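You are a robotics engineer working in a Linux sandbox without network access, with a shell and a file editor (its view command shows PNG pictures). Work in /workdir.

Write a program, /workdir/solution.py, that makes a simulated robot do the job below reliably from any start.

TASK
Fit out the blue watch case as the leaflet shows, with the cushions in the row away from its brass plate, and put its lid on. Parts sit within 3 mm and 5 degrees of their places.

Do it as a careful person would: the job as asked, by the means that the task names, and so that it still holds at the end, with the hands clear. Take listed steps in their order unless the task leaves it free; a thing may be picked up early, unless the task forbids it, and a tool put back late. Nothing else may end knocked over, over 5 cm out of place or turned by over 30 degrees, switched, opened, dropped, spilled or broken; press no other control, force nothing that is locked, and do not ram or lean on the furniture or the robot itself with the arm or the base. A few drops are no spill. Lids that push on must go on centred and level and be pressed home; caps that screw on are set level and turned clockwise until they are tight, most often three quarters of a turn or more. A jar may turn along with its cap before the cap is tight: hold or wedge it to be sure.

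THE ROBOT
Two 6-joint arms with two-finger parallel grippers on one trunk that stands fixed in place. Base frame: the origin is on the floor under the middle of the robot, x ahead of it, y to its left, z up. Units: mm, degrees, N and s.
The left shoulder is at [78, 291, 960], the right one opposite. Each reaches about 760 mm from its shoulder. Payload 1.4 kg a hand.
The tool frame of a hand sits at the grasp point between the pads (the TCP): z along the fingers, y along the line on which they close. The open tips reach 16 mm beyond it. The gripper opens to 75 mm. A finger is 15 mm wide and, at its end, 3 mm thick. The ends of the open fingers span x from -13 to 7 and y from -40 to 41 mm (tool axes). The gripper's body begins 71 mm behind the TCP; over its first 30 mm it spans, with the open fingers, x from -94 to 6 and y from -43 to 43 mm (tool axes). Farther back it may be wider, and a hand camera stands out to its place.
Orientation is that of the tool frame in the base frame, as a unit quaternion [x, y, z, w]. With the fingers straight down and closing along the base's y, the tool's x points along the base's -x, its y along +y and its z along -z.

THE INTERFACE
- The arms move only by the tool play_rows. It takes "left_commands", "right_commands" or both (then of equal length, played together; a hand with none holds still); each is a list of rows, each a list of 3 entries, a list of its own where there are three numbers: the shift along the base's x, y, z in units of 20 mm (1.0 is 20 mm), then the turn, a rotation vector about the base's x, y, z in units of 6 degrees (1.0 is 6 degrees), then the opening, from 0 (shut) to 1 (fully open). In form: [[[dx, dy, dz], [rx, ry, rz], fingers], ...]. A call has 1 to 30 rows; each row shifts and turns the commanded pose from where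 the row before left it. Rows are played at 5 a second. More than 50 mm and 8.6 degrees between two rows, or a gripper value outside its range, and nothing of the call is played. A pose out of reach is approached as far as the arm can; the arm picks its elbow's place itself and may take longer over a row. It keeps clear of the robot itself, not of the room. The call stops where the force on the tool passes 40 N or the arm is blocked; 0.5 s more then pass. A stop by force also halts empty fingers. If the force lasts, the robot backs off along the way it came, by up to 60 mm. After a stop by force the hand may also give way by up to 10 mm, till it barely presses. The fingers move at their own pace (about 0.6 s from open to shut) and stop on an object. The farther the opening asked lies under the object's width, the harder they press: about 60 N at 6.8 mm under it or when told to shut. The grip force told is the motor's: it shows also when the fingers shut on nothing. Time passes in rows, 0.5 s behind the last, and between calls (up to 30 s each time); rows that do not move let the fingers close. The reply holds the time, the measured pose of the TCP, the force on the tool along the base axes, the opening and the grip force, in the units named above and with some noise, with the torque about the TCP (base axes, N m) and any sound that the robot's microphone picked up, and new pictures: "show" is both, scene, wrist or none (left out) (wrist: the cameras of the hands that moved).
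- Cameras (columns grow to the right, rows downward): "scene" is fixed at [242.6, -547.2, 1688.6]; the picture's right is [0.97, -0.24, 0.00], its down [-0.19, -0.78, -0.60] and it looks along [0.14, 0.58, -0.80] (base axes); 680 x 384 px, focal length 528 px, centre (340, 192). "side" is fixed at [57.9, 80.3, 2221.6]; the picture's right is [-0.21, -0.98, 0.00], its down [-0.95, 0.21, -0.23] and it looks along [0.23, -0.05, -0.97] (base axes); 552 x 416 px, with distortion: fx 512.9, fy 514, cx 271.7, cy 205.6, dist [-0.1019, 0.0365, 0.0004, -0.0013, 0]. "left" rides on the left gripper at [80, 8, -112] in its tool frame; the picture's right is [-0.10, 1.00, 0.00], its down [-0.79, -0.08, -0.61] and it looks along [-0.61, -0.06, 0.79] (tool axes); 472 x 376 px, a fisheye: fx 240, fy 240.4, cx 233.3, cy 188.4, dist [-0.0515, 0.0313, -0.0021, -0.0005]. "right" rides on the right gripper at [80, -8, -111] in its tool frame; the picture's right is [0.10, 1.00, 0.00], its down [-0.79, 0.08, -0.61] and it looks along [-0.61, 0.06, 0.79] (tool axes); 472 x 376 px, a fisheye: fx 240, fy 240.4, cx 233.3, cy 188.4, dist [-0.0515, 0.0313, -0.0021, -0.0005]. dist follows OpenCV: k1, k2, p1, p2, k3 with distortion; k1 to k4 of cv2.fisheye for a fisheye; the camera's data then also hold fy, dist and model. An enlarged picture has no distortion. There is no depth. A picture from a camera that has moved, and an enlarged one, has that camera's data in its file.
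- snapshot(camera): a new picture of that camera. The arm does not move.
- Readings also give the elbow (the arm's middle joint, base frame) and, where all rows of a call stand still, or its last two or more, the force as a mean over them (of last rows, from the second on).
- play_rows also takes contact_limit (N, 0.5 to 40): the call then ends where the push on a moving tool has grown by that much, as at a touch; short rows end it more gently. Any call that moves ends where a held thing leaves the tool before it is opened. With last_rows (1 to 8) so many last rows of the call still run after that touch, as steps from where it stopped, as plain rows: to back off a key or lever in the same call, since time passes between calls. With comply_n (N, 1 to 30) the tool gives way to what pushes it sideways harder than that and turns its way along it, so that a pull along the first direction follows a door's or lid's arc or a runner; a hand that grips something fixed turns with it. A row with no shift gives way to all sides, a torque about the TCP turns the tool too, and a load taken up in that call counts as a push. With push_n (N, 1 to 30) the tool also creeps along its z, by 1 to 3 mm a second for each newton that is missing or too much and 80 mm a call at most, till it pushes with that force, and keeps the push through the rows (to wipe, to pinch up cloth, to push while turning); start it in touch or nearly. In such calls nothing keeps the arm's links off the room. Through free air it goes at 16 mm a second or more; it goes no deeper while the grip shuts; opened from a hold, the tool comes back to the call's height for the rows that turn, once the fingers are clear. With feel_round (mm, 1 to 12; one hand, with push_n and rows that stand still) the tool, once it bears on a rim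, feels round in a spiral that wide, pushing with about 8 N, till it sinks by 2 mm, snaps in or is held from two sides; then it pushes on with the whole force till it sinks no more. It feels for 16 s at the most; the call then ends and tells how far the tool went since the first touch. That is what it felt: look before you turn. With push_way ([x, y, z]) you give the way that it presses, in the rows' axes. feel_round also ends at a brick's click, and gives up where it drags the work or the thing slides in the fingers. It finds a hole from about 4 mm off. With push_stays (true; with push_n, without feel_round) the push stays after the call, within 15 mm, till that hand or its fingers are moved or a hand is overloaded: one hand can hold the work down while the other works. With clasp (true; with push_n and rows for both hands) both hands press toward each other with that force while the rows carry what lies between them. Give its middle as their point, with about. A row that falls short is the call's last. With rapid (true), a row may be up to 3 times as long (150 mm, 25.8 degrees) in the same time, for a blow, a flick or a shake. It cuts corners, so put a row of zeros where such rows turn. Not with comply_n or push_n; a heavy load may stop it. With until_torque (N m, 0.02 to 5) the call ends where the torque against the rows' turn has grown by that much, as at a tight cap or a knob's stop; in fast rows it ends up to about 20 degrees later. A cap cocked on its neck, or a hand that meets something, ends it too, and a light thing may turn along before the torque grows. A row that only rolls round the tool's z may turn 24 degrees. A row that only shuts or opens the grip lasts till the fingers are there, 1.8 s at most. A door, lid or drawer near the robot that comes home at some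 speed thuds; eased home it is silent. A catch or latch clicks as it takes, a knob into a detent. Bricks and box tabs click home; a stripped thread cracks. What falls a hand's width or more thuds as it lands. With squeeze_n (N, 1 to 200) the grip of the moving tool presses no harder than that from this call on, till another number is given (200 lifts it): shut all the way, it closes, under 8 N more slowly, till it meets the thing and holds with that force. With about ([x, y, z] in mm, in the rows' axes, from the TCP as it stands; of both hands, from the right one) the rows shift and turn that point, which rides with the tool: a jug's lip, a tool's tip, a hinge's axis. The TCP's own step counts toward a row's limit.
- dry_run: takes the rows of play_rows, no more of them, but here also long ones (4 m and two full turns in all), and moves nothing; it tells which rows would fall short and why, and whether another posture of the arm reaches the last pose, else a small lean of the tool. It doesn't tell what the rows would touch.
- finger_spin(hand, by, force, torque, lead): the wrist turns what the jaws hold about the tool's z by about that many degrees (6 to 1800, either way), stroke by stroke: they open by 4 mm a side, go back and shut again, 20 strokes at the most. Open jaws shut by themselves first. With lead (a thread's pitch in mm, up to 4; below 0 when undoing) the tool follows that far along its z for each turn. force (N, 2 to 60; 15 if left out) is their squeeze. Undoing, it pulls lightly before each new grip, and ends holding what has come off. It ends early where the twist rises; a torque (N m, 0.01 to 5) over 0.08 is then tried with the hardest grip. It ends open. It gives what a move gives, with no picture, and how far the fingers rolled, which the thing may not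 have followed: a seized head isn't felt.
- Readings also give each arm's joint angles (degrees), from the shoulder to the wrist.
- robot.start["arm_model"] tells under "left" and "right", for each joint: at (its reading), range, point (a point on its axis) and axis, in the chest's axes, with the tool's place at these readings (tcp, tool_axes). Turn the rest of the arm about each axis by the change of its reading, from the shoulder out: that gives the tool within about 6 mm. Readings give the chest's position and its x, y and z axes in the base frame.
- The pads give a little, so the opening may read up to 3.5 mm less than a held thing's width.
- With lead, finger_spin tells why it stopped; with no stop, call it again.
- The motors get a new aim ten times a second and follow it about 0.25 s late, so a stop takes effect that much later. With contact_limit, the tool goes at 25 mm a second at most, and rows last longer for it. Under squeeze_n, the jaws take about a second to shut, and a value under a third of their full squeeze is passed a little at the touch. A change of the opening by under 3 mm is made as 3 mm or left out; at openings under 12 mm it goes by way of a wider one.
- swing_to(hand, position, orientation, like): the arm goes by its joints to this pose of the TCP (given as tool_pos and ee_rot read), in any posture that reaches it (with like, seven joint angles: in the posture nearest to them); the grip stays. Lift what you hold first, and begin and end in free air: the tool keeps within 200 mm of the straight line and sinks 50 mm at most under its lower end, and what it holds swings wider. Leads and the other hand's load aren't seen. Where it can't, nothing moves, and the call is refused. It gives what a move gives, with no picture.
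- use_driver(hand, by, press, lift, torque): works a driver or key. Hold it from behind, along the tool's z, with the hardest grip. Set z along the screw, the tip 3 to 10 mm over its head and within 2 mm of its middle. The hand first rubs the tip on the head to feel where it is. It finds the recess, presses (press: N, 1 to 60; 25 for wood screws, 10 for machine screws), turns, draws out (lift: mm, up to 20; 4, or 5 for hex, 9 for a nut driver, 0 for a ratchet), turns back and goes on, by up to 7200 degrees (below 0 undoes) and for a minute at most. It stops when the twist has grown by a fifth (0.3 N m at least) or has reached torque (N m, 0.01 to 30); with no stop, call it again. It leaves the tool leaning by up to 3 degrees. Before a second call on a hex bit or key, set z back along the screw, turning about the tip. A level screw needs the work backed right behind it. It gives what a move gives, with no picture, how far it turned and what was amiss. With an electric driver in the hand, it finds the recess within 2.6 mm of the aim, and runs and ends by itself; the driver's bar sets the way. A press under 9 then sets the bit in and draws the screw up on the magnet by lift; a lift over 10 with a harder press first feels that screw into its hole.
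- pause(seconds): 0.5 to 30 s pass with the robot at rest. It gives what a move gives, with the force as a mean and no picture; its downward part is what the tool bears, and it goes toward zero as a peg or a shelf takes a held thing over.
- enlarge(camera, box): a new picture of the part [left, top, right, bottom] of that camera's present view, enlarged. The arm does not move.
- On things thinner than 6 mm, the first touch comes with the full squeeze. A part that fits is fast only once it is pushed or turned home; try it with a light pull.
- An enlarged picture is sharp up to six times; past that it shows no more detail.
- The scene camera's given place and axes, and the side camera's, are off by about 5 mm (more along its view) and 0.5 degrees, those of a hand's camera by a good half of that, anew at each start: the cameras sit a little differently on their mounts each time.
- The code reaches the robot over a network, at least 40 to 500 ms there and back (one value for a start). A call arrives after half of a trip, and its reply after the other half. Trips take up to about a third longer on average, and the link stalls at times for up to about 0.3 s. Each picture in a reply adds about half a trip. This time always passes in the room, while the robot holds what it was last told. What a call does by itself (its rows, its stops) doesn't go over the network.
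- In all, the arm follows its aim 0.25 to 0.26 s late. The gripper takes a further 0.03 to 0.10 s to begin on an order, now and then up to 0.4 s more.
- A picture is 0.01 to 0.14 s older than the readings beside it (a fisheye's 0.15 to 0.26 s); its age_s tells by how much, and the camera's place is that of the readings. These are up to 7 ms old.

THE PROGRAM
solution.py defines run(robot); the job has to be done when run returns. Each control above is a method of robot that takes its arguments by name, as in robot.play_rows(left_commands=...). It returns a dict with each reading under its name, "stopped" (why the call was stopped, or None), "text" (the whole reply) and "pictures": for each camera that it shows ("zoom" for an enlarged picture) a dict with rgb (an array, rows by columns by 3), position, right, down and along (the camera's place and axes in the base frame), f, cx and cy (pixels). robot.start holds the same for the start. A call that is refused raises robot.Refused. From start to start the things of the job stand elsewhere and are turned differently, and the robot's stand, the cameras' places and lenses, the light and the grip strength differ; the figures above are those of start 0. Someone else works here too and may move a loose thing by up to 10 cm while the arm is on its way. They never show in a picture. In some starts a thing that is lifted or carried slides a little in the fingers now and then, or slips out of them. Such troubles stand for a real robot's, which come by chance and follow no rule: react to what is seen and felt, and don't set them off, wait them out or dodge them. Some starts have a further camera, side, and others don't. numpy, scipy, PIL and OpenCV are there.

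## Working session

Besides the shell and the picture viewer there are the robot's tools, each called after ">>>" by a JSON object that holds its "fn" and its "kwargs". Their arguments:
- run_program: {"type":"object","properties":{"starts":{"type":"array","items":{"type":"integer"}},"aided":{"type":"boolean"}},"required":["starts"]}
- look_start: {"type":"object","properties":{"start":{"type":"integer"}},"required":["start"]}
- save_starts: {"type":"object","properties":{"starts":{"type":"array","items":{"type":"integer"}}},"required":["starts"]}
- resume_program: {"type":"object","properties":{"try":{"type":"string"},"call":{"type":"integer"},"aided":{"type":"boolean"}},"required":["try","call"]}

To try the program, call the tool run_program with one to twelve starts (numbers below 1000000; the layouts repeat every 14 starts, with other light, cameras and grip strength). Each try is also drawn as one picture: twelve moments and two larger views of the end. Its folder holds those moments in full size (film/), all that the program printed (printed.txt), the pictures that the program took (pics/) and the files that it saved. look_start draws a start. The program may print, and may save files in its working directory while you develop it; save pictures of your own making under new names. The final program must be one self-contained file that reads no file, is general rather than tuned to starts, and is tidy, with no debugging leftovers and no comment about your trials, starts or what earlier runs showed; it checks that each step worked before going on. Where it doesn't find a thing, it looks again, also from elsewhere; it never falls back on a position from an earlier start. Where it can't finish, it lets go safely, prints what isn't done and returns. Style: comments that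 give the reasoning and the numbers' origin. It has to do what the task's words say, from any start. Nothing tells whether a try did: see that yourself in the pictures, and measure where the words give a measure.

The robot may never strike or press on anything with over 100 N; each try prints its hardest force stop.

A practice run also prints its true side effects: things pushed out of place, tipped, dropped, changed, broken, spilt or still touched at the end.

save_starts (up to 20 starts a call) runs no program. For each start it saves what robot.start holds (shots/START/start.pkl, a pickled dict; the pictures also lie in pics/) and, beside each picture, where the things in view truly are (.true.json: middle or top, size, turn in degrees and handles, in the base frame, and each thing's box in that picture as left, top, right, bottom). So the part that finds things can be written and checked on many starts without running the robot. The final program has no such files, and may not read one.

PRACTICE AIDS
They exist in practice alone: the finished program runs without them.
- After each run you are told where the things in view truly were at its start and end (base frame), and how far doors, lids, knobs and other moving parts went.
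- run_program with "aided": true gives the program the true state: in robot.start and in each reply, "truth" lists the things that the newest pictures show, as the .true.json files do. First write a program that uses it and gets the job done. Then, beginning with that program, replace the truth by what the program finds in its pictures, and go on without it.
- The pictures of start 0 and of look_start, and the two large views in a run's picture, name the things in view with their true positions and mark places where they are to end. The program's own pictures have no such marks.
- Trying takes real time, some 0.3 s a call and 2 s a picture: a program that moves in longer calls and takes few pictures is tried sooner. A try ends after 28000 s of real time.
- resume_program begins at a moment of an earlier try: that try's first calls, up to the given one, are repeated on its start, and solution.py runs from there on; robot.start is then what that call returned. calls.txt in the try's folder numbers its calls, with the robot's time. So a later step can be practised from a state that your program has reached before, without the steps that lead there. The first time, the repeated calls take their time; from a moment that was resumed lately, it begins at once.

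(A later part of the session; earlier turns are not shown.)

>>> {"fn": "run_program", "kwargs": {"starts": [412,413,414,415,416,417,418,419,420,421,422,423]}}

```text
start 412: the program ran to its end; ended at 1297 s after 797 calls; force stops 0; side effects: none; picture: runs/033_start412/film.png
truly, at the start (base frame, mm): watch case middle [547.0, 129.0, 758.0], turned -84.0 degrees; long divider middle [436.0, 110.0, 762.0], turned -90.0 degrees; short divider middle [404.0, 110.0, 762.0], turned -90.0 degrees; short divider middle [372.0, 110.0, 762.0], turned -90.0 degrees; short divider middle [340.0, 110.0, 762.0], turned -90.0 degrees; watch cushion middle [610.0, -63.0, 761.0], turned 179.0 degrees; watch cushion middle [519.0, -119.0, 761.0], turned -51.0 degrees; watch cushion middle [629.0, -135.0, 761.0], turned 71.0 degrees; watch cushion middle [607.0, -227.0, 761.0], turned -78.0 degrees; ring roll middle [401.0, -19.0, 760.0], turned -5.0 degrees; ring roll middle [455.0, -226.0, 760.0], turned -94.0 degrees; ring roll middle [344.0, -165.0, 760.0], turned -100.0 degrees; cufflink pad middle [338.0, -240.0, 760.0], turned 177.0 degrees; stud coffer middle [428.0, -108.0, 761.0], turned 5.0 degrees; case lid middle [461.0, 379.0, 767.0], turned -13.0 degrees; divider holder middle [388.0, 110.0, 749.0], turned -90.0 degrees
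truly, at the end (base frame, mm): watch case middle [549.0, 129.0, 758.0], turned -84.0 degrees; long divider middle [550.0, 129.0, 760.0], turned -84.0 degrees; short divider middle [543.0, 189.0, 760.0], turned 6.0 degrees; short divider middle [549.0, 129.0, 760.0], turned 6.0 degrees; short divider middle [556.0, 70.0, 760.0], turned 6.0 degrees; watch cushion middle [589.0, 43.0, 767.0], turned -84.0 degrees; watch cushion middle [569.0, 222.0, 767.0], turned 96.0 degrees; watch cushion middle [582.0, 102.0, 767.0], turned -84.0 degrees; watch cushion middle [576.0, 162.0, 767.0], turned 96.0 degrees; ring roll middle [508.0, 234.0, 766.0], turned 96.0 degrees; ring roll middle [510.0, 215.0, 766.0], turned 96.0 degrees; ring roll middle [512.0, 197.0, 766.0], turned -84.0 degrees; cufflink pad middle [517.0, 156.0, 766.0], turned 96.0 degrees; stud coffer middle [529.0, 37.0, 767.0], turned 96.0 degrees; case lid middle [550.0, 128.0, 796.0], turned -84.0 degrees; thumb nut middle [400.0, 575.0, 747.0], turned -90.0 degrees
Setback: stopped in row 7 (left hand): the held thing left the tool; the commanded pose is now the measured one.
The short divider has slipped out of the hand.
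The case is fitted out and its lid is on.

start 413: the program ran to its end; ended at 1471 s after 847 calls; force stops 0; side effects: none; picture: runs/033_start413/film.png
truly, at the start (base frame, mm): watch case middle [590.0, 19.0, 758.0], turned -86.0 degrees; long divider middle [444.0, -8.0, 762.0], turned -67.0 degrees; short divider middle [415.0, -20.0, 762.0], turned -67.0 degrees; short divider middle [385.0, -33.0, 762.0], turned -67.0 degrees; short divider middle [356.0, -45.0, 762.0], turned -67.0 degrees; watch cushion middle [729.0, -311.0, 761.0], turned 102.0 degrees; watch cushion middle [650.0, -271.0, 761.0], turned -4.0 degrees; watch cushion middle [653.0, -195.0, 761.0], turned -107.0 degrees; watch cushion middle [489.0, -362.0, 761.0], turned 34.0 degrees; ring roll middle [357.0, -277.0, 760.0], turned -32.0 degrees; ring roll middle [567.0, -252.0, 760.0], turned -101.0 degrees; ring roll middle [367.0, -168.0, 760.0], turned -177.0 degrees; cufflink pad middle [461.0, -180.0, 760.0], turned 69.0 degrees; stud coffer middle [373.0, -360.0, 761.0], turned 157.0 degrees; case lid middle [470.0, 307.0, 767.0], turned -54.0 degrees; thumb nut middle [400.0, 475.0, 747.0], turned -90.0 degrees
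truly, at the end (base frame, mm): watch case middle [532.0, 20.0, 758.0], turned -68.0 degrees; long divider middle [533.0, 20.0, 760.0], turned -68.0 degrees; short divider middle [510.0, 76.0, 760.0], turned 22.0 degrees; short divider middle [533.0, 20.0, 760.0], turned -158.0 degrees; short divider middle [555.0, -36.0, 760.0], turned -158.0 degrees; watch cushion middle [595.0, -53.0, 767.0], turned 113.0 degrees; watch cushion middle [572.0, 4.0, 767.0], turned -66.0 degrees; watch cushion middle [549.0, 58.0, 767.0], turned -68.0 degrees; watch cushion middle [526.0, 114.0, 767.0], turned -68.0 degrees; ring roll middle [477.0, 76.0, 766.0], turned -68.0 degrees; ring roll middle [470.0, 92.0, 766.0], turned -68.0 degrees; ring roll middle [464.0, 109.0, 766.0], turned -68.0 degrees; cufflink pad middle [494.0, 36.0, 766.0], turned 22.0 degrees; stud coffer middle [539.0, -74.0, 767.0], turned 112.0 degrees; case lid middle [534.0, 20.0, 796.0], turned -68.0 degrees; thumb nut middle [400.0, 475.0, 747.0], turned -90.0 degrees
Setback: the cushion has been moved.
The cushion sits badly, and is taken out again.
Setback: stopped in row 6 (left hand): the held thing left the tool; the commanded pose is now the measured one.
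The lid has slipped out of the hand.
The lid sits badly, and is taken out again.
Not in place: roll.

start 414: the program ran to its end; ended at 1446 s after 822 calls; force stops 0; side effects: none; picture: runs/033_start414/film.png
truly, at the start (base frame, mm): watch case middle [609.0, 54.0, 758.0], turned -80.0 degrees; long divider middle [457.0, 58.0, 762.0], turned -92.0 degrees; short divider middle [425.0, 59.0, 762.0], turned -92.0 degrees; short divider middle [393.0, 60.0, 762.0], turned -92.0 degrees; short divider middle [361.0, 61.0, 762.0], turned -92.0 degrees; watch cushion middle [473.0, -309.0, 761.0], turned 87.0 degrees; watch cushion middle [550.0, -177.0, 761.0], turned 27.0 degrees; watch cushion middle [556.0, -326.0, 761.0], turned -91.0 degrees; watch cushion middle [711.0, -294.0, 761.0], turned 75.0 degrees; ring roll middle [483.0, -158.0, 760.0], turned -4.0 degrees; ring roll middle [390.0, -89.0, 760.0], turned 46.0 degrees; ring roll middle [720.0, -192.0, 760.0], turned 58.0 degrees; cufflink pad middle [385.0, -288.0, 760.0], turned 64.0 degrees; stud coffer middle [408.0, -202.0, 761.0], turned -92.0 degrees; case lid middle [531.0, 355.0, 767.0], turned 131.0 degrees; thumb nut middle [450.0, 525.0, 747.0], turned -90.0 degrees
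truly, at the end (base frame, mm): watch case middle [554.0, 62.0, 758.0], turned -91.0 degrees; long divider middle [554.0, 62.0, 760.0], turned -91.0 degrees; short divider middle [556.0, 122.0, 760.0], turned -1.0 degrees; short divider middle [555.0, 61.0, 760.0], turned -1.0 degrees; short divider middle [553.0, 2.0, 760.0], turned -1.0 degrees; watch cushion middle [586.0, 151.0, 767.0], turned -90.0 degrees; watch cushion middle [584.0, 31.0, 767.0], turned 89.0 degrees; watch cushion middle [585.0, 90.0, 767.0], turned 89.0 degrees; watch cushion middle [582.0, -32.0, 767.0], turned 88.0 degrees; ring roll middle [526.0, 134.0, 766.0], turned 89.0 degrees; ring roll middle [527.0, 171.0, 766.0], turned 89.0 degrees; ring roll middle [526.0, 152.0, 766.0], turned 88.0 degrees; cufflink pad middle [525.0, 93.0, 766.0], turned 89.0 degrees; stud coffer middle [523.0, -27.0, 767.0], turned 179.0 degrees; case lid middle [555.0, 61.0, 796.0], turned 89.0 degrees; thumb nut middle [450.0, 525.0, 747.0], turned -90.0 degrees
The cushion sits badly, and is taken out again.
Not in place: cushion.

start 415: the program ran to its end; ended at 1253 s after 727 calls; force stops 0; side effects: none; picture: runs/033_start415/film.png
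truly, at the start (base frame, mm): watch case middle [569.0, 21.0, 758.0], turned -94.0 degrees; long divider middle [423.0, 56.0, 762.0], turned -103.0 degrees; short divider middle [392.0, 63.0, 762.0], turned -103.0 degrees; short divider middle [361.0, 71.0, 762.0], turned -103.0 degrees; short divider middle [329.0, 78.0, 762.0], turned -103.0 degrees; watch cushion middle [479.0, -155.0, 761.0], turned -82.0 degrees; watch cushion middle [370.0, -341.0, 761.0], turned 172.0 degrees; watch cushion middle [621.0, -164.0, 761.0], turned 144.0 degrees; watch cushion middle [568.0, -253.0, 761.0], turned -85.0 degrees; ring roll middle [375.0, -182.0, 760.0], turned -78.0 degrees; ring roll middle [564.0, -346.0, 760.0], turned -30.0 degrees; ring roll middle [664.0, -342.0, 760.0], turned 129.0 degrees; cufflink pad middle [336.0, -96.0, 760.0], turned 18.0 degrees; stud coffer middle [370.0, -247.0, 761.0], turned -14.0 degrees; case lid middle [485.0, 311.0, 767.0], turned 21.0 degrees; divider holder middle [376.0, 67.0, 749.0], turned -103.0 degrees
truly, at the end (base frame, mm): watch case middle [516.0, 16.0, 758.0], turned -97.0 degrees; long divider middle [517.0, 16.0, 760.0], turned -97.0 degrees; short divider middle [524.0, 76.0, 760.0], turned -7.0 degrees; short divider middle [517.0, 16.0, 760.0], turned -7.0 degrees; short divider middle [509.0, -43.0, 760.0], turned 173.0 degrees; watch cushion middle [557.0, 102.0, 767.0], turned -96.0 degrees; watch cushion middle [550.0, 44.0, 767.0], turned -96.0 degrees; watch cushion middle [535.0, -76.0, 767.0], turned 83.0 degrees; watch cushion middle [543.0, -16.0, 767.0], turned -97.0 degrees; ring roll middle [501.0, 128.0, 766.0], turned 83.0 degrees; ring roll middle [496.0, 91.0, 766.0], turned 83.0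 degrees; ring roll middle [497.0, 109.0, 766.0], turned 83.0 degrees; cufflink pad middle [491.0, 50.0, 766.0], turned -7.0 degrees; stud coffer middle [477.0, -69.0, 767.0], turned -97.0 degrees; case lid middle [517.0, 16.0, 796.0], turned -97.0 degrees; thumb nut middle [400.0, 475.0, 747.0], turned -90.0 degrees
The case is fitted out and its lid is on.

start 416: the program ran to its end; ended at 1234 s after 727 calls; force stops 0; side effects: none; picture: runs/033_start416/film.png
truly, at the start (base frame, mm): watch case middle [569.0, 110.0, 758.0], turned -91.0 degrees; long divider middle [436.0, 110.0, 762.0], turned -90.0 degrees; short divider middle [404.0, 110.0, 762.0], turned -90.0 degrees; short divider middle [372.0, 110.0, 762.0], turned -90.0 degrees; short divider middle [340.0, 110.0, 762.0], turned -90.0 degrees; watch cushion middle [553.0, -68.0, 761.0], turned -75.0 degrees; watch cushion middle [606.0, -261.0, 761.0], turned 53.0 degrees; watch cushion middle [625.0, -147.0, 761.0], turned 129.0 degrees; watch cushion middle [372.0, -252.0, 761.0], turned 74.0 degrees; ring roll middle [420.0, -135.0, 760.0], turned -68.0 degrees; ring roll middle [332.0, -67.0, 760.0], turned 116.0 degrees; ring roll middle [431.0, -60.0, 760.0], turned -144.0 degrees; cufflink pad middle [348.0, 229.0, 760.0], turned 121.0 degrees; stud coffer middle [501.0, -148.0, 761.0], turned -176.0 degrees; case lid middle [435.0, 377.0, 767.0], turned -10.0 degrees; divider holder middle [388.0, 110.0, 749.0], turned -90.0 degrees
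truly, at the end (base frame, mm): watch case middle [528.0, 144.0, 758.0], turned -92.0 degrees; long divider middle [529.0, 144.0, 760.0], turned -92.0 degrees; short divider middle [531.0, 204.0, 760.0], turned -2.0 degrees; short divider middle [528.0, 143.0, 760.0], turned -2.0 degrees; short divider middle [526.0, 84.0, 760.0], turned -2.0 degrees; watch cushion middle [559.0, 170.0, 767.0], turned -92.0 degrees; watch cushion middle [557.0, 113.0, 767.0], turned -92.0 degrees; watch cushion middle [555.0, 51.0, 767.0], turned -92.0 degrees; watch cushion middle [561.0, 232.0, 767.0], turned -92.0 degrees; ring roll middle [502.0, 234.0, 766.0], turned 88.0 degrees; ring roll middle [502.0, 252.0, 766.0], turned 89.0 degrees; ring roll middle [501.0, 216.0, 766.0], turned -92.0 degrees; cufflink pad middle [500.0, 175.0, 766.0], turned -2.0 degrees; stud coffer middle [496.0, 55.0, 767.0], turned 178.0 degrees; case lid middle [529.0, 143.0, 796.0], turned -92.0 degrees; thumb nut middle [400.0, 575.0, 747.0], turned -90.0 degrees
The case is fitted out and its lid is on.

start 417: the program ran to its end; ended at 1671 s after 961 calls; force stops 0; side effects: none; picture: runs/033_start417/film.png
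truly, at the start (base frame, mm): watch case middle [669.0, -6.0, 758.0], turned -124.0 degrees; long divider middle [591.0, 122.0, 762.0], turned -131.0 degrees; short divider middle [567.0, 143.0, 762.0], turned -131.0 degrees; short divider middle [543.0, 164.0, 762.0], turned -131.0 degrees; short divider middle [518.0, 185.0, 762.0], turned -131.0 degrees; watch cushion middle [582.0, -173.0, 761.0], turned -128.0 degrees; watch cushion middle [675.0, -351.0, 761.0], turned -26.0 degrees; watch cushion middle [482.0, -156.0, 761.0], turned -98.0 degrees; watch cushion middle [476.0, -343.0, 761.0], turned 124.0 degrees; ring roll middle [349.0, 34.0, 760.0], turned -157.0 degrees; ring roll middle [335.0, -161.0, 760.0], turned 156.0 degrees; ring roll middle [407.0, -84.0, 760.0], turned -72.0 degrees; cufflink pad middle [426.0, 65.0, 760.0], turned -96.0 degrees; stud coffer middle [299.0, -95.0, 761.0], turned 135.0 degrees; case lid middle [792.0, 222.0, 767.0], turned -41.0 degrees
truly, at the end (base frame, mm): watch case middle [522.0, -167.0, 758.0], turned -101.0 degrees; long divider middle [522.0, -167.0, 760.0], turned -101.0 degrees; short divider middle [534.0, -109.0, 760.0], turned 169.0 degrees; short divider middle [511.0, -226.0, 760.0], turned 169.0 degrees; short divider middle [523.0, -168.0, 760.0], turned 169.0 degrees; watch cushion middle [547.0, -201.0, 767.0], turned -101.0 degrees; watch cushion middle [535.0, -262.0, 767.0], turned 79.0 degrees; watch cushion middle [569.0, -84.0, 767.0], turned 79.0 degrees; watch cushion middle [558.0, -144.0, 767.0], turned 80.0 degrees; ring roll middle [510.0, -74.0, 766.0], turned 79.0 degrees; ring roll middle [514.0, -55.0, 766.0], turned 79.0 degrees; ring roll middle [506.0, -92.0, 766.0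], turned -101.0 degrees; cufflink pad middle [499.0, -132.0, 766.0], turned 170.0 degrees; stud coffer middle [476.0, -249.0, 767.0], turned -11.0 degrees; case lid middle [523.0, -167.0, 796.0], turned -101.0 degrees
truly, parts that move: light switch rocker turns from -7 (shut) to 7 (open) degrees: 7 at the start, 7 to 7 on the way, 7 at the end
Setback: stopped in row 5 (right hand): the held thing left the tool; the commanded pose is now the measured one.
The long divider has slipped out of the hand.
Setback: the grip on the cushion missed.
The cushion sits badly, and is taken out again.
The cushion sits badly, and is taken out again.
The cushion sits badly, and is taken out again.
Not in place: roll.

start 418: the program ran to its end; ended at 1315 s after 797 calls; force stops 0; side effects: none; picture: runs/033_start418/film.png
truly, at the start (base frame, mm): watch case middle [610.0, 57.0, 758.0], turned -88.0 degrees; long divider middle [460.0, 60.0, 762.0], turned -90.0 degrees; short divider middle [428.0, 61.0, 762.0], turned -90.0 degrees; short divider middle [396.0, 61.0, 762.0], turned -90.0 degrees; short divider middle [364.0, 61.0, 762.0], turned -90.0 degrees; watch cushion middle [522.0, -262.0, 761.0], turned -1.0 degrees; watch cushion middle [582.0, -151.0, 761.0], turned 51.0 degrees; watch cushion middle [682.0, -293.0, 761.0], turned -133.0 degrees; watch cushion middle [686.0, -176.0, 761.0], turned -4.0 degrees; ring roll middle [461.0, -314.0, 760.0], turned -6.0 degrees; ring roll middle [399.0, -71.0, 760.0], turned -109.0 degrees; ring roll middle [496.0, -206.0, 760.0], turned 99.0 degrees; cufflink pad middle [377.0, -149.0, 760.0], turned -16.0 degrees; stud coffer middle [394.0, -274.0, 761.0], turned 129.0 degrees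; case lid middle [465.0, 338.0, 767.0], turned -100.0 degrees; divider holder middle [412.0, 61.0, 749.0], turned -90.0 degrees
truly, at the end (base frame, mm): watch case middle [551.0, 53.0, 758.0], turned -91.0 degrees; long divider middle [552.0, 53.0, 760.0], turned -91.0 degrees; short divider middle [553.0, 113.0, 760.0], turned -1.0 degrees; short divider middle [552.0, 52.0, 760.0], turned -1.0 degrees; short divider middle [551.0, -7.0, 760.0], turned -1.0 degrees; watch cushion middle [583.0, 144.0, 767.0], turned 88.0 degrees; watch cushion middle [582.0, 84.0, 767.0], turned 89.0 degrees; watch cushion middle [580.0, -38.0, 767.0], turned -91.0 degrees; watch cushion middle [581.0, 22.0, 767.0], turned 89.0 degrees; ring roll middle [524.0, 143.0, 766.0], turned -91.0 degrees; ring roll middle [524.0, 162.0, 766.0], turned -91.0 degrees; ring roll middle [524.0, 125.0, 766.0], turned -91.0 degrees; cufflink pad middle [522.0, 83.0, 766.0], turned -1.0 degrees; stud coffer middle [520.0, -36.0, 767.0], turned 89.0 degrees; case lid middle [552.0, 52.0, 796.0], turned 89.0 degrees; thumb nut middle [450.0, 525.0, 747.0], turned -90.0 degrees
Setback: the cushion has been moved.
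The case is fitted out and its lid is on.

start 419: the program ran to its end; ended at 1252 s after 762 calls; force stops 0; side effects: none; picture: runs/033_start419/film.png
truly, at the start (base frame, mm): watch case middle [586.0, 71.0, 758.0], turned -93.0 degrees; long divider middle [464.0, 74.0, 762.0], turned -80.0 degrees; short divider middle [433.0, 69.0, 762.0], turned -80.0 degrees; short divider middle [401.0, 63.0, 762.0], turned -80.0 degrees; short divider middle [370.0, 57.0, 762.0], turned -80.0 degrees; watch cushion middle [675.0, -142.0, 761.0], turned -83.0 degrees; watch cushion middle [532.0, -318.0, 761.0], turned 71.0 degrees; watch cushion middle [401.0, -289.0, 761.0], turned 8.0 degrees; watch cushion middle [608.0, -218.0, 761.0], turned 80.0 degrees; ring roll middle [345.0, 281.0, 760.0], turned 160.0 degrees; ring roll middle [316.0, -239.0, 760.0], turned 53.0 degrees; ring roll middle [374.0, -50.0, 760.0], turned -62.0 degrees; cufflink pad middle [482.0, -141.0, 760.0], turned 3.0 degrees; stud coffer middle [395.0, -157.0, 761.0], turned -38.0 degrees; case lid middle [518.0, 357.0, 767.0], turned -45.0 degrees; divider holder middle [417.0, 66.0, 749.0], turned -80.0 degrees
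truly, at the end (base frame, mm): watch case middle [565.0, 81.0, 758.0], turned -86.0 degrees; long divider middle [565.0, 81.0, 760.0], turned -86.0 degrees; short divider middle [561.0, 141.0, 760.0], turned 4.0 degrees; short divider middle [565.0, 81.0, 760.0], turned 4.0 degrees; short divider middle [570.0, 22.0, 760.0], turned 4.0 degrees; watch cushion middle [602.0, -5.0, 767.0], turned -85.0 degrees; watch cushion middle [593.0, 113.0, 767.0], turned 95.0 degrees; watch cushion middle [588.0, 173.0, 767.0], turned 94.0 degrees; watch cushion middle [598.0, 54.0, 767.0], turned -86.0 degrees; ring roll middle [528.0, 187.0, 766.0], turned 94.0 degrees; ring roll middle [529.0, 168.0, 766.0], turned 94.0 degrees; ring roll middle [530.0, 150.0, 766.0], turned 94.0 degrees; cufflink pad middle [533.0, 108.0, 766.0], turned 94.0 degrees; stud coffer middle [543.0, -11.0, 767.0], turned 4.0 degrees; case lid middle [566.0, 81.0, 796.0], turned -86.0 degrees; thumb nut middle [400.0, 525.0, 747.0], turned -90.0 degrees
Setback: stopped in row 5 (right hand): the held thing left the tool; the commanded pose is now the measured one.
The cushion has slipped out of the hand.
The case is fitted out and its lid is on.

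start 420: the program ran to its end; ended at 1131 s after 691 calls; force stops 0; side effects: none; picture: runs/033_start420/film.png
truly, at the start (base frame, mm): watch case middle [537.0, 152.0, 758.0], turned -92.0 degrees; long divider middle [389.0, 127.0, 762.0], turned -108.0 degrees; short divider middle [359.0, 137.0, 762.0], turned -108.0 degrees; short divider middle [328.0, 147.0, 762.0], turned -108.0 degrees; short divider middle [298.0, 158.0, 762.0], turned -108.0 degrees; watch cushion middle [699.0, -119.0, 761.0], turned 28.0 degrees; watch cushion middle [298.0, 22.0, 761.0], turned 45.0 degrees; watch cushion middle [530.0, -23.0, 761.0], turned -89.0 degrees; watch cushion middle [568.0, -117.0, 761.0], turned -81.0 degrees; ring roll middle [479.0, -125.0, 760.0], turned -59.0 degrees; ring roll middle [365.0, -213.0, 760.0], turned 131.0 degrees; ring roll middle [532.0, -224.0, 760.0], turned 67.0 degrees; cufflink pad middle [379.0, -123.0, 760.0], turned -129.0 degrees; stud coffer middle [292.0, -139.0, 761.0], turned -87.0 degrees; case lid middle [423.0, 452.0, 767.0], turned -151.0 degrees; divider holder middle [344.0, 142.0, 749.0], turned -108.0 degrees
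truly, at the end (base frame, mm): watch case middle [530.0, 155.0, 758.0], turned -92.0 degrees; long divider middle [531.0, 155.0, 760.0], turned -92.0 degrees; short divider middle [534.0, 215.0, 760.0], turned 178.0 degrees; short divider middle [531.0, 155.0, 760.0], turned 178.0 degrees; short divider middle [529.0, 95.0, 760.0], turned -2.0 degrees; watch cushion middle [557.0, 63.0, 767.0], turned 88.0 degrees; watch cushion middle [564.0, 243.0, 767.0], turned 88.0 degrees; watch cushion middle [562.0, 184.0, 767.0], turned -94.0 degrees; watch cushion middle [560.0, 124.0, 767.0], turned 88.0 degrees; ring roll middle [506.0, 265.0, 766.0], turned 88.0 degrees; ring roll middle [504.0, 227.0, 766.0], turned 88.0 degrees; ring roll middle [504.0, 247.0, 766.0], turned -92.0 degrees; cufflink pad middle [503.0, 186.0, 766.0], turned 177.0 degrees; stud coffer middle [498.0, 67.0, 767.0], turned -2.0 degrees; case lid middle [532.0, 154.0, 796.0], turned 88.0 degrees; thumb nut middle [350.0, 625.0, 747.0], turned -90.0 degrees
The case is fitted out and its lid is on.

start 421: the program ran to its end; ended at 1402 s after 792 calls; force stops 0; side effects: none; picture: runs/033_start421/film.png
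truly, at the start (base frame, mm): watch case middle [555.0, 133.0, 758.0], turned -96.0 degrees; long divider middle [406.0, 95.0, 762.0], turned -91.0 degrees; short divider middle [374.0, 95.0, 762.0], turned -91.0 degrees; short divider middle [343.0, 96.0, 762.0], turned -91.0 degrees; short divider middle [311.0, 96.0, 762.0], turned -91.0 degrees; watch cushion middle [348.0, -244.0, 761.0], turned 7.0 degrees; watch cushion middle [531.0, -88.0, 761.0], turned -9.0 degrees; watch cushion middle [523.0, -169.0, 761.0], turned 166.0 degrees; watch cushion middle [724.0, -149.0, 761.0], turned -91.0 degrees; ring roll middle [665.0, -83.0, 760.0], turned -83.0 degrees; ring roll middle [411.0, -256.0, 760.0], turned 12.0 degrees; ring roll middle [410.0, -141.0, 760.0], turned -6.0 degrees; cufflink pad middle [602.0, -174.0, 760.0], turned 0.0 degrees; stud coffer middle [351.0, -103.0, 761.0], turned -103.0 degrees; case lid middle [535.0, 413.0, 767.0], turned 86.0 degrees; divider holder middle [358.0, 95.0, 749.0], turned -91.0 degrees
truly, at the end (base frame, mm): watch case middle [508.0, 141.0, 758.0], turned -92.0 degrees; long divider middle [509.0, 141.0, 760.0], turned -92.0 degrees; short divider middle [510.0, 201.0, 760.0], turned -2.0 degrees; short divider middle [507.0, 81.0, 760.0], turned -2.0 degrees; short divider middle [509.0, 141.0, 760.0], turned -2.0 degrees; watch cushion middle [539.0, 170.0, 767.0], turned -92.0 degrees; watch cushion middle [537.0, 110.0, 767.0], turned -92.0 degrees; watch cushion middle [541.0, 230.0, 767.0], turned 88.0 degrees; watch cushion middle [536.0, 49.0, 767.0], turned 88.0 degrees; ring roll middle [482.0, 232.0, 766.0], turned 89.0 degrees; ring roll middle [481.0, 213.0, 766.0], turned -92.0 degrees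; ring roll middle [482.0, 251.0, 766.0], turned 89.0 degrees; cufflink pad middle [480.0, 173.0, 766.0], turned -2.0 degrees; stud coffer middle [476.0, 52.0, 767.0], turned -92.0 degrees; case lid middle [509.0, 140.0, 796.0], turned -92.0 degrees; thumb nut middle [400.0, 575.0, 747.0], turned -90.0 degrees
The case is fitted out and its lid is on.

start 422: the program ran to its end; ended at 1419 s after 801 calls; force stops 0; side effects: none; picture: runs/033_start422/film.png
truly, at the start (base frame, mm): watch case middle [545.0, 114.0, 758.0], turned -90.0 degrees; long divider middle [447.0, 153.0, 762.0], turned -91.0 degrees; short divider middle [416.0, 154.0, 762.0], turned -91.0 degrees; short divider middle [384.0, 154.0, 762.0], turned -91.0 degrees; short divider middle [352.0, 155.0, 762.0], turned -91.0 degrees; watch cushion middle [492.0, -57.0, 761.0], turned 99.0 degrees; watch cushion middle [720.0, -190.0, 761.0], turned -82.0 degrees; watch cushion middle [628.0, -76.0, 761.0], turned -93.0 degrees; watch cushion middle [479.0, -243.0, 761.0], turned -119.0 degrees; ring roll middle [640.0, -245.0, 760.0], turned -19.0 degrees; ring roll middle [451.0, -130.0, 760.0], turned 175.0 degrees; ring roll middle [569.0, -198.0, 760.0], turned -94.0 degrees; cufflink pad middle [344.0, -58.0, 760.0], turned -177.0 degrees; stud coffer middle [333.0, -246.0, 761.0], turned 16.0 degrees; case lid middle [541.0, 407.0, 767.0], turned -4.0 degrees; divider holder middle [400.0, 154.0, 749.0], turned -91.0 degrees
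truly, at the end (base frame, mm): watch case middle [545.0, 112.0, 758.0], turned -89.0 degrees; long divider middle [546.0, 113.0, 760.0], turned -90.0 degrees; short divider middle [545.0, 173.0, 760.0], turned 1.0 degrees; short divider middle [545.0, 112.0, 760.0], turned 1.0 degrees; short divider middle [546.0, 53.0, 760.0], turned 1.0 degrees; watch cushion middle [574.0, 202.0, 767.0], turned 90.0 degrees; watch cushion middle [576.0, 22.0, 767.0], turned -89.0 degrees; watch cushion middle [575.0, 83.0, 767.0], turned -90.0 degrees; watch cushion middle [575.0, 142.0, 767.0], turned 91.0 degrees; ring roll middle [515.0, 202.0, 766.0], turned 90.0 degrees; ring roll middle [515.0, 221.0, 766.0], turned -89.0 degrees; ring roll middle [515.0, 184.0, 766.0], turned -90.0 degrees; cufflink pad middle [516.0, 143.0, 766.0], turned -179.0 degrees; stud coffer middle [516.0, 23.0, 767.0], turned 90.0 degrees; case lid middle [546.0, 112.0, 796.0], turned -89.0 degrees; thumb nut middle [400.0, 575.0, 747.0], turned -90.0 degrees
Setback: the cushion is not where it was.
The case is fitted out and its lid is on.

start 423: the program ran to its end; ended at 1369 s after 741 calls; force stops 0; side effects: none; picture: runs/033_start423/film.png
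truly, at the start (base frame, mm): watch case middle [564.0, 156.0, 758.0], turned -101.0 degrees; long divider middle [417.0, 134.0, 762.0], turned -97.0 degrees; short divider middle [385.0, 138.0, 762.0], turned -97.0 degrees; short divider middle [353.0, 141.0, 762.0], turned -97.0 degrees; short divider middle [322.0, 145.0, 762.0], turned -97.0 degrees; watch cushion middle [681.0, -65.0, 761.0], turned -58.0 degrees; watch cushion middle [361.0, -175.0, 761.0], turned 18.0 degrees; watch cushion middle [449.0, -136.0, 761.0], turned 130.0 degrees; watch cushion middle [705.0, -177.0, 761.0], turned -159.0 degrees; ring roll middle [579.0, -209.0, 760.0], turned -114.0 degrees; ring roll middle [577.0, -36.0, 760.0], turned -129.0 degrees; ring roll middle [604.0, -140.0, 760.0], turned 112.0 degrees; cufflink pad middle [345.0, 275.0, 760.0], turned -30.0 degrees; stud coffer middle [403.0, -50.0, 761.0], turned 72.0 degrees; case lid middle [470.0, 421.0, 767.0], turned -8.0 degrees; divider holder middle [369.0, 139.0, 749.0], turned -97.0 degrees
truly, at the end (base frame, mm): watch case middle [524.0, 173.0, 758.0], turned -96.0 degrees; long divider middle [525.0, 173.0, 760.0], turned -96.0 degrees; short divider middle [531.0, 233.0, 760.0], turned -6.0 degrees; short divider middle [525.0, 174.0, 760.0], turned -6.0 degrees; short divider middle [518.0, 114.0, 760.0], turned -6.0 degrees; watch cushion middle [545.0, 80.0, 767.0], turned 84.0 degrees; watch cushion middle [564.0, 260.0, 767.0], turned 84.0 degrees; watch cushion middle [558.0, 200.0, 767.0], turned -96.0 degrees; watch cushion middle [551.0, 140.0, 767.0], turned -96.0 degrees; ring roll middle [507.0, 285.0, 766.0], turned -96.0 degrees; ring roll middle [503.0, 248.0, 766.0], turned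 -96.0 degrees; ring roll middle [505.0, 265.0, 766.0], turned 84.0 degrees; cufflink pad middle [498.0, 207.0, 766.0], turned 174.0 degrees; stud coffer middle [486.0, 88.0, 767.0], turned 83.0 degrees; case lid middle [525.0, 173.0, 796.0], turned 84.0 degrees; thumb nut middle [400.0, 625.0, 747.0], turned -90.0 degrees
Setback: stopped in row 14 (right hand): the held thing left the tool; the commanded pose is now the measured one.
The cushion has slipped out of the hand.
The case is fitted out and its lid is on.
```

```bash
cd /workdir; cat chk.py; cat > /tmp/c33.txt <<'E'
412 549 129 -84; 589 43; 569 222; 582 102; 576 162; 508 234; 510 215; 512 197; 517 156; 529 37; 550 128
413 532 20 -68; 595 -53; 572 4; 549 58; 526 114; 477 76; 470 92; 464 109; 494 36; 539 -74; 534 20
414 554 62 -91; 586 151; 584 31; 585 90; 582 -32; 526 134; 527 171; 526 152; 525 93; 523 -27; 555 61
415 516 16 -97; 557 102; 550 44; 535 -76; 543 -16; 501 128; 496 91; 497 109; 491 50; 477 -69; 517 16
416 528 144 -92; 559 170; 557 113; 555 51; 561 232; 502 234; 502 252; 501 216; 500 175; 496 55; 529 143
417 522 -167 -101; 547 -201; 535 -262; 569 -84; 558 -144; 510 -74; 514 -55; 506 -92; 499 -132; 476 -249; 523 -167
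418 551 53 -91; 583 144; 582 84; 580 -38; 581 22; 524 143; 524 162; 524 125; 522 83; 520 -36; 552 52
419 565 81 -86; 602 -5; 593 113; 588 173; 598 54; 528 187; 529 168; 530 150; 533 108; 543 -11; 566 81
420 530 155 -92; 557 63; 564 243; 562 184; 560 124; 506 265; 504 227; 504 247; 503 186; 498 67; 532 154
421 508 141 -92; 539 170; 537 110; 541 230; 536 49; 482 232; 481 213; 482 251; 480 173; 476 52; 509 140
422 545 112 -89; 574 202; 576 22; 575 83; 575 142; 515 202; 515 221; 515 184; 516 143; 516 23; 546 112
423 524 173 -96; 545 80; 564 260; 558 200; 551 140; 507 285; 503 248; 505 265; 498 207; 486 88; 525 173
E
python3 chk.py /tmp/c33.txt; for s in 413 414 417; do echo == $s; grep -n "seated\|PRINT\|MOVE" runs/033_start$s/dbg.txt | cut -d: -f2- | grep -v "seat None" | cut -c1-130 | sed -n '/cushion/,$p' | grep -v MOVE; done
```

```text
"""chk.py file: lines 'name cx cy yaw; x y z yaw; ...' -> offsets from the seats in case axes"""
import sys,numpy as np
S=np.array([(0,0),(-60,0),(60,0)]+[(x,30) for x in(-90,-30,30,90)]+[(-108.6,-30),(-90,-30),(-71.4,-30),(-30,-30),(90,-30)])
for l in open(sys.argv[1]):
    p=[[float(x) for x in q.split()] for q in l.strip().split(';')]; n,cx,cy,yaw=p[0]; a=np.radians(yaw); R=np.array([[np.cos(a),np.sin(a)],[-np.sin(a),np.cos(a)]])
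    o=[]
    for x,y in p[1:]:
        q=R@[x-cx-0.5,y-cy]; d=q-S; k=np.hypot(*d.T).argmin(); o.append(f'{S[k][0]:.0f},{S[k][1]:.0f}:({d[k][0]:.1f} {d[k][1]:.1f})')
    print(int(n),*o)
412 90,30:(-0.3 0.3) -90,30:(-0.5 -0.9) 30,30:(0.2 -0.5) -30,30:(-0.0 -0.2) -109,-30:(-0.2 -0.3) -90,-30:(0.3 -0.3) -71,-30:(-0.1 -0.2) -30,-30:(-0.2 0.5) 90,-30:(-0.6 -0.0) 0,0:(1.0 0.4)
413 90,30:(1.1 0.6) 30,30:(-0.4 0.6) -30,30:(0.9 -0.5) -90,30:(0.4 -0.8) -71,-30:(-1.3 -0.5) -90,-30:(-0.2 -1.0) -109,-30:(0.4 -0.2) -30,-30:(0.7 0.3) 90,-30:(-0.4 0.8) 0,0:(0.6 1.4)
414 -90,30:(0.5 -0.1) 30,30:(0.5 0.0) -30,30:(1.5 0.0) 90,30:(3.5 -0.9) -71,-30:(-0.1 0.2) -109,-30:(0.1 0.6) -90,-30:(0.5 -0.1) -30,-30:(-0.5 -0.0) 90,-30:(-0.5 0.1) 0,0:(1.0 0.5)
415 -90,30:(-0.3 -0.3) -30,30:(-1.9 -0.2) 90,30:(-0.9 -0.4) 30,30:(-1.5 0.2) -109,-30:(-0.7 1.0) -71,-30:(-0.5 0.5) -90,-30:(0.1 -0.7) -30,-30:(-0.6 0.5) 90,-30:(-0.8 1.2) 0,0:(-0.1 0.5)
416 -30,30:(3.0 -0.4) 30,30:(-0.0 -0.4) 90,30:(2.0 -0.3) -90,30:(0.9 -0.6) -90,-30:(1.0 0.4) -109,-30:(1.6 -0.3) -71,-30:(0.4 0.0) -30,-30:(0.0 0.4) 90,-30:(0.1 0.6) 0,0:(1.0 0.5)
417 30,30:(-1.3 0.5) 90,30:(0.9 0.4) -90,30:(-0.3 -0.2) -30,30:(0.6 0.5) -90,-30:(1.1 -0.0) -109,-30:(0.3 0.3) -71,-30:(0.9 -0.5) -30,-30:(0.1 0.3) 90,-30:(-0.6 0.0) 0,0:(-0.1 0.5)
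418 -90,30:(-1.5 -0.1) -30,30:(-1.5 -0.0) 90,30:(0.5 0.1) 30,30:(0.5 0.0) -90,-30:(0.5 0.9) -109,-30:(0.1 0.6) -71,-30:(-0.1 1.2) -30,-30:(0.5 -0.0) 90,-30:(-0.5 0.1) 0,0:(1.0 0.5)
419 90,30:(-1.7 0.4) -30,30:(-0.0 -0.3) -90,30:(-0.2 -1.1) 30,30:(-0.8 0.5) -109,-30:(0.2 -0.0) -90,-30:(0.7 -0.3) -71,-30:(0.1 -0.6) -30,-30:(0.8 -0.5) 90,-30:(0.2 1.1) 0,0:(0.0 0.5)
420 90,30:(1.0 -0.3) -90,30:(0.9 0.4) -30,30:(-0.1 0.5) 30,30:(-0.0 0.6) -109,-30:(-0.5 1.7) -71,-30:(0.4 1.0) -90,-30:(-1.0 0.3) -30,-30:(-0.0 1.4) 90,-30:(-0.9 0.6) 0,0:(0.9 1.5)
421 -30,30:(-0.0 -0.5) 30,30:(-0.0 -0.4) -90,30:(-0.1 -0.6) 90,30:(1.0 0.7) -90,-30:(-0.0 0.3) -71,-30:(0.4 0.0) -109,-30:(-0.4 -0.3) -30,-30:(-1.0 0.4) 90,-30:(0.1 0.6) 0,0:(1.0 0.5)
422 -90,30:(0.5 0.1) 90,30:(0.5 -1.1) 30,30:(-0.5 -1.0) -30,30:(0.5 0.0) -90,-30:(-0.5 1.1) -109,-30:(-0.9 1.4) -71,-30:(-1.1 0.8) -30,-30:(-1.5 1.0) 90,-30:(-1.5 -1.0) 0,0:(0.0 0.5)
423 90,30:(0.3 0.1) -90,30:(-0.7 0.2) -30,30:(-0.4 0.5) 30,30:(0.0 -0.2) -109,-30:(-1.0 0.9) -71,-30:(-0.9 0.8) -90,-30:(0.5 1.0) -30,-30:(-1.0 0.1) 90,-30:(-1.4 0.6) 0,0:(-0.1 0.5)
== 413
 295  558.1 PRINT Setback: the cushion has been moved.
 337  626.1   seated cushion [ 0.5 -1.   0.4  1.8  0.4 -0.1] 0.94 31.55
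 372  683.3   seated cushion [ 1.4 -1.3  0.   1.5  0.8 -0.3] 0.89 35.53
 427  773.1   seated cushion [ 0.3 -1.   0.2  2.3  0.   1. ] 0.92 32.01
 482  855.3   seated cushion [ 1.4 -1.1  0.5  2.2  0.8 -0.6] 0.91 34.38
 523  929.4   seated roll [ 0.3 -0.6  1.2 -0.4  8.8 -0.1] 0.16 28.04
 527  935.1   seated roll [ 0.2 -0.   0.9 -0.5  8.8 -0.1] 0.89 33.36
 527  935.1   seated roll [ 0.2 -0.   0.9 -0.5  8.8 -0.1] 0.89 33.36
 568 1007.1   seated roll [-0.2  0.1 -0.1 -0.1 -0.1  0. ] 0.95 28.13
 604 1066.4   seated roll [-0.2 -0.2 -0.3 -0.1 -0.1  0. ] 0.79 10.09
 644 1132.1   seated pad [0.1 0.2 1.2 0.3 0.2 0.1] 0.8 57.32
 688 1204.8   seated coffer [-0.5  0.   0.8 -0.4 -0.1 -0.3] 0.75 40.58
 692 1214.5   seated cushion [-0.1  1.  -0.9  2.6  0.8  0.1] 0.72 38.05
 692 1214.5   seated cushion [ 1.6  0.3 -0.8  2.2 -0.2 -0.1] 0.89 27.28
 692 1214.5   seated cushion [ 0.8  0.7 -0.8  2.2 -0.8  1.2] 0.98 28.7
 692 1214.5   seated cushion [ 2.5  0.2 -0.9  1.8 -0.6 -0.1] 0.96 28.69
 692 1214.5 PRINT The cushion sits badly, and is taken out again.
 692 1214.5   seated roll [-3.7 -1.   2.2 -1.   8.4 -1.1] 0.85 13.1
 692 1214.5   seated roll [-3.7 -1.   2.2 -1.   8.4 -1.1] 0.85 13.1
 731 1281.9   seated cushion [ 0.8 -0.6  0.2 -0.1  0.4  0.1] 0.84 36.79
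 735 1292.0   seated cushion [-0.3  0.7 -0.8  1.3  0.9 -0. ] 0.73 36.8
 735 1292.0   seated cushion [ 1.7  0.2 -0.7  1.1 -0.2 -0.4] 0.85 25.03
 735 1292.0   seated cushion [ 0.6  1.  -0.9  2.2 -0.6  0.9] 1.0 28.63
 735 1292.0   seated roll [-4.4 -1.1  1.9 -1.3  8.5 -0.6] 0.92 13.22
 735 1292.0   seated roll [-4.4 -1.1  1.9 -1.3  8.5 -0.6] 0.92 13.22
 735 1292.0   seated cushion [-0.1 -0.2  0.  -0.1  0.1  0.1] 0.99 30.01
 744 1306.5 PRINT Setback: stopped in row 6 (left hand): the held thing left the tool; the commanded pose is now the measured one.
 745 1307.7 PRINT The lid has slipped out of the hand.
 802 1396.7   seated lid [ 4.6  0.5 -0.2  0.   0.3  0.2] 0.6 197.71
 802 1396.7 PRINT The lid sits badly, and is taken out again.
 846 1466.4   seated lid [ 0.1  0.7 -0.2  0.2  0.2  0.1] 0.74 171.54
 847 1471.2 PRINT Not in place: roll.
== 414
 290  511.9   seated cushion [ 0.3 -0.5 -0.3  0.2 -0.2  0.9] 0.81 34.0
 346  612.3   seated cushion [ 1.1 -1.  -0.1  2.3  0.4 -0.3] 0.92 31.65
 399  706.6   seated cushion [-0.2 -0.5 -0.6  0.   0.  -0.3] 0.86 34.37
 451  790.6   seated cushion [ 1.7 -0.6 -0.2  0.1  0.6  0.8] 0.88 40.19
 491  861.1   seated roll [-0.2  0.   0.2  0.1  0.1  0.4] 0.96 28.06
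 553  972.5   seated roll [ 0.5  0.5 -0.1 -0.3  0.2 -0.3] 0.96 44.7
 609 1071.6   seated roll [ 0.  -0.1 -0.2  0.  -0.  -0.3] 0.95 18.43
 669 1179.7   seated pad [-0.8  0.7  1.   0.6 -0.2 -0.5] 0.82 70.3
 713 1257.2   seated coffer [-0.2  0.1  0.7 -0.2 -0.3  0.4] 0.79 44.48
 717 1267.2   seated cushion [ 0.1 -0.1 -0.9  1.3  0.6  0.7] 0.95 31.44
 717 1267.2   seated cushion [ 1.2  0.2 -1.1  2.4  0.9 -0.2] 0.8 28.76
 717 1267.2   seated cushion [ 0.1 -0.3 -0.9  1.2  0.3 -0.3] 0.97 26.08
 717 1267.2   seated cushion [ 2.5  0.1 -1.   1.6 -0.1  0.9] 0.9 24.0
 717 1267.2 PRINT The cushion sits badly, and is taken out again.
 773 1358.4   seated cushion [ 2.7 -0.3 -0.9 -0.3  0.8 -0.7] 0.87 37.36
 777 1368.5   seated cushion [ 3.3 -0.5 -0.9  0.   0.4 -0.7] 0.98 24.46
 777 1368.5   seated cushion [ 3.3 -0.5 -0.9  0.   0.4 -0.7] 0.98 24.46
 777 1368.5   seated cushion [-0.1 -0.3 -0.8  1.   0.6  0.8] 0.95 32.46
 777 1368.5   seated cushion [ 1.   0.1 -1.1  1.3  1.2 -0.2] 0.77 31.71
 777 1368.5   seated cushion [-0.5 -0.  -1.   1.5  1.  -0.1] 0.96 26.46
 821 1441.5   seated lid [ 0.2  0.5 -0.2  0.1 -0.   0.1] 0.9 191.12
 822 1446.0 PRINT Not in place: cushion.
== 417
 368  671.1   seated cushion [-0.7 -0.7 -0.7  0.5 -0.6  0.1] 0.76 35.43
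 421  768.5   seated cushion [-1.3 -0.8 -0.9  0.6 -0.6 -0.3] 0.86 36.7
 474  861.9   seated cushion [-1.2 -0.9 -0.9  0.3 -0.5  0.4] 0.88 34.04
 496  907.2 PRINT Setback: the grip on the cushion missed.
 561 1007.6   seated cushion [-3.8 -1.2 -0.3  0.6 -1.4  0.4] 0.92 23.98
 564 1011.4   seated cushion [-4.1 -1.  -0.1  0.5 -1.4  0.3] 0.93 26.79
 564 1011.4 PRINT The cushion sits badly, and is taken out again.
 602 1069.4   seated cushion [ 1.2 -0.5  0.4  0.8  0.2  0.7] 0.89 24.85
 642 1136.5   seated roll [-0.2  0.2  0.2 -0.2 -0.  -0. ] 0.91 45.42
 683 1202.6   seated roll [-0.2  0.5  0.1 -0.2 -8.  -0. ] 0.21 27.73
 687 1207.5   seated roll [-0.6  0.2  0.3 -0.3 -8.   0.1] 0.99 30.7
 687 1207.5   seated roll [-0.6  0.2  0.3 -0.3 -8.   0.1] 0.99 30.7
 722 1267.6   seated roll [-0.1 -0.1 -0.2 -0.  -0.   0.2] 0.73 11.51
 768 1347.6   seated pad [-0.3 -0.3  0.7  0.1  0.   0.5] 0.82 61.17
 809 1420.7   seated coffer [-0.7  0.2  0.9 -0.6 -0.1 -0. ] 0.77 41.12
 812 1424.6   seated cushion [-1.6 -0.5 -0.4  0.6 -0.   0.1] 0.93 19.06
 812 1424.6   seated cushion [-1.8  0.2 -0.8  1.1  0.3 -0.2] 0.83 32.45
 812 1424.6   seated cushion [-1.2  0.4 -0.8  1.5 -0.1  0.1] 0.82 30.68
 812 1424.6   seated cushion [ 2.1  1.  -1.5  1.8 -1.2  0.5] 0.92 30.88
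 812 1424.6 PRINT The cushion sits badly, and is taken out again.
 812 1424.6   seated roll [ 1.3 -0.1  0.3 -0.2 -7.4 -0.2] 0.81 12.21
 812 1424.6   seated roll [ 1.3 -0.1  0.3 -0.2 -7.4 -0.2] 0.81 12.21
 850 1485.3   seated cushion [ 0.3 -0.7  0.1  0.4  0.2  0.1] 0.89 34.71
 853 1489.1   seated cushion [-1.7  0.  -0.8  0.2 -0.5 -0.1] 0.89 17.9
 853 1489.1   seated cushion [-2.2  0.5 -1.   0.6  0.2 -0.2] 0.91 33.22
 853 1489.1 PRINT The cushion sits badly, and is taken out again.
 853 1489.1   seated cushion [-1.3  0.8 -0.8  1.8 -0.  -0. ] 0.83 31.38
 853 1489.1   seated roll [ 2.  -0.3  1.2  0.  -7.4  0.2] 0.83 13.48
 853 1489.1   seated roll [ 2.  -0.3  1.2  0.  -7.4  0.2] 0.83 13.48
 853 1489.1   seated cushion [ 0.1 -0.5  0.5  0.4  0.2  0.5] 0.9 31.34
 893 1551.8   seated cushion [ 0.5 -0.2 -0.5 -1.1  0.1  0.6] 0.92 30.31
 896 1555.7   seated cushion [-1.3  0.2 -1.2 -0.1 -1.  -0.2] 0.94 17.64
 896 1555.7   seated cushion [-1.2  0.9 -0.7  2.2 -0.3  0. ] 0.87 32.12
 896 1555.7   seated roll [ 2.6 -0.5  1.  -0.4 -8.5  0.1] 0.77 13.48
 896 1555.7   seated roll [ 2.6 -0.5  1.  -0.4 -8.5  0.1] 0.77 13.48
 896 1555.7   seated cushion [ 1.2  1.2 -1.2  1.6 -1.1  0.5] 0.9 31.59
 896 1555.7   seated cushion [ 0.9 -0.1 -0.7 -0.8 -0.   0.5] 0.86 29.86
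 960 1667.5   seated lid [ 0.   0.4  0.5 -0.2  0.  -0.1] 0.86 192.1
 961 1671.3 PRINT Not in place: roll.
```

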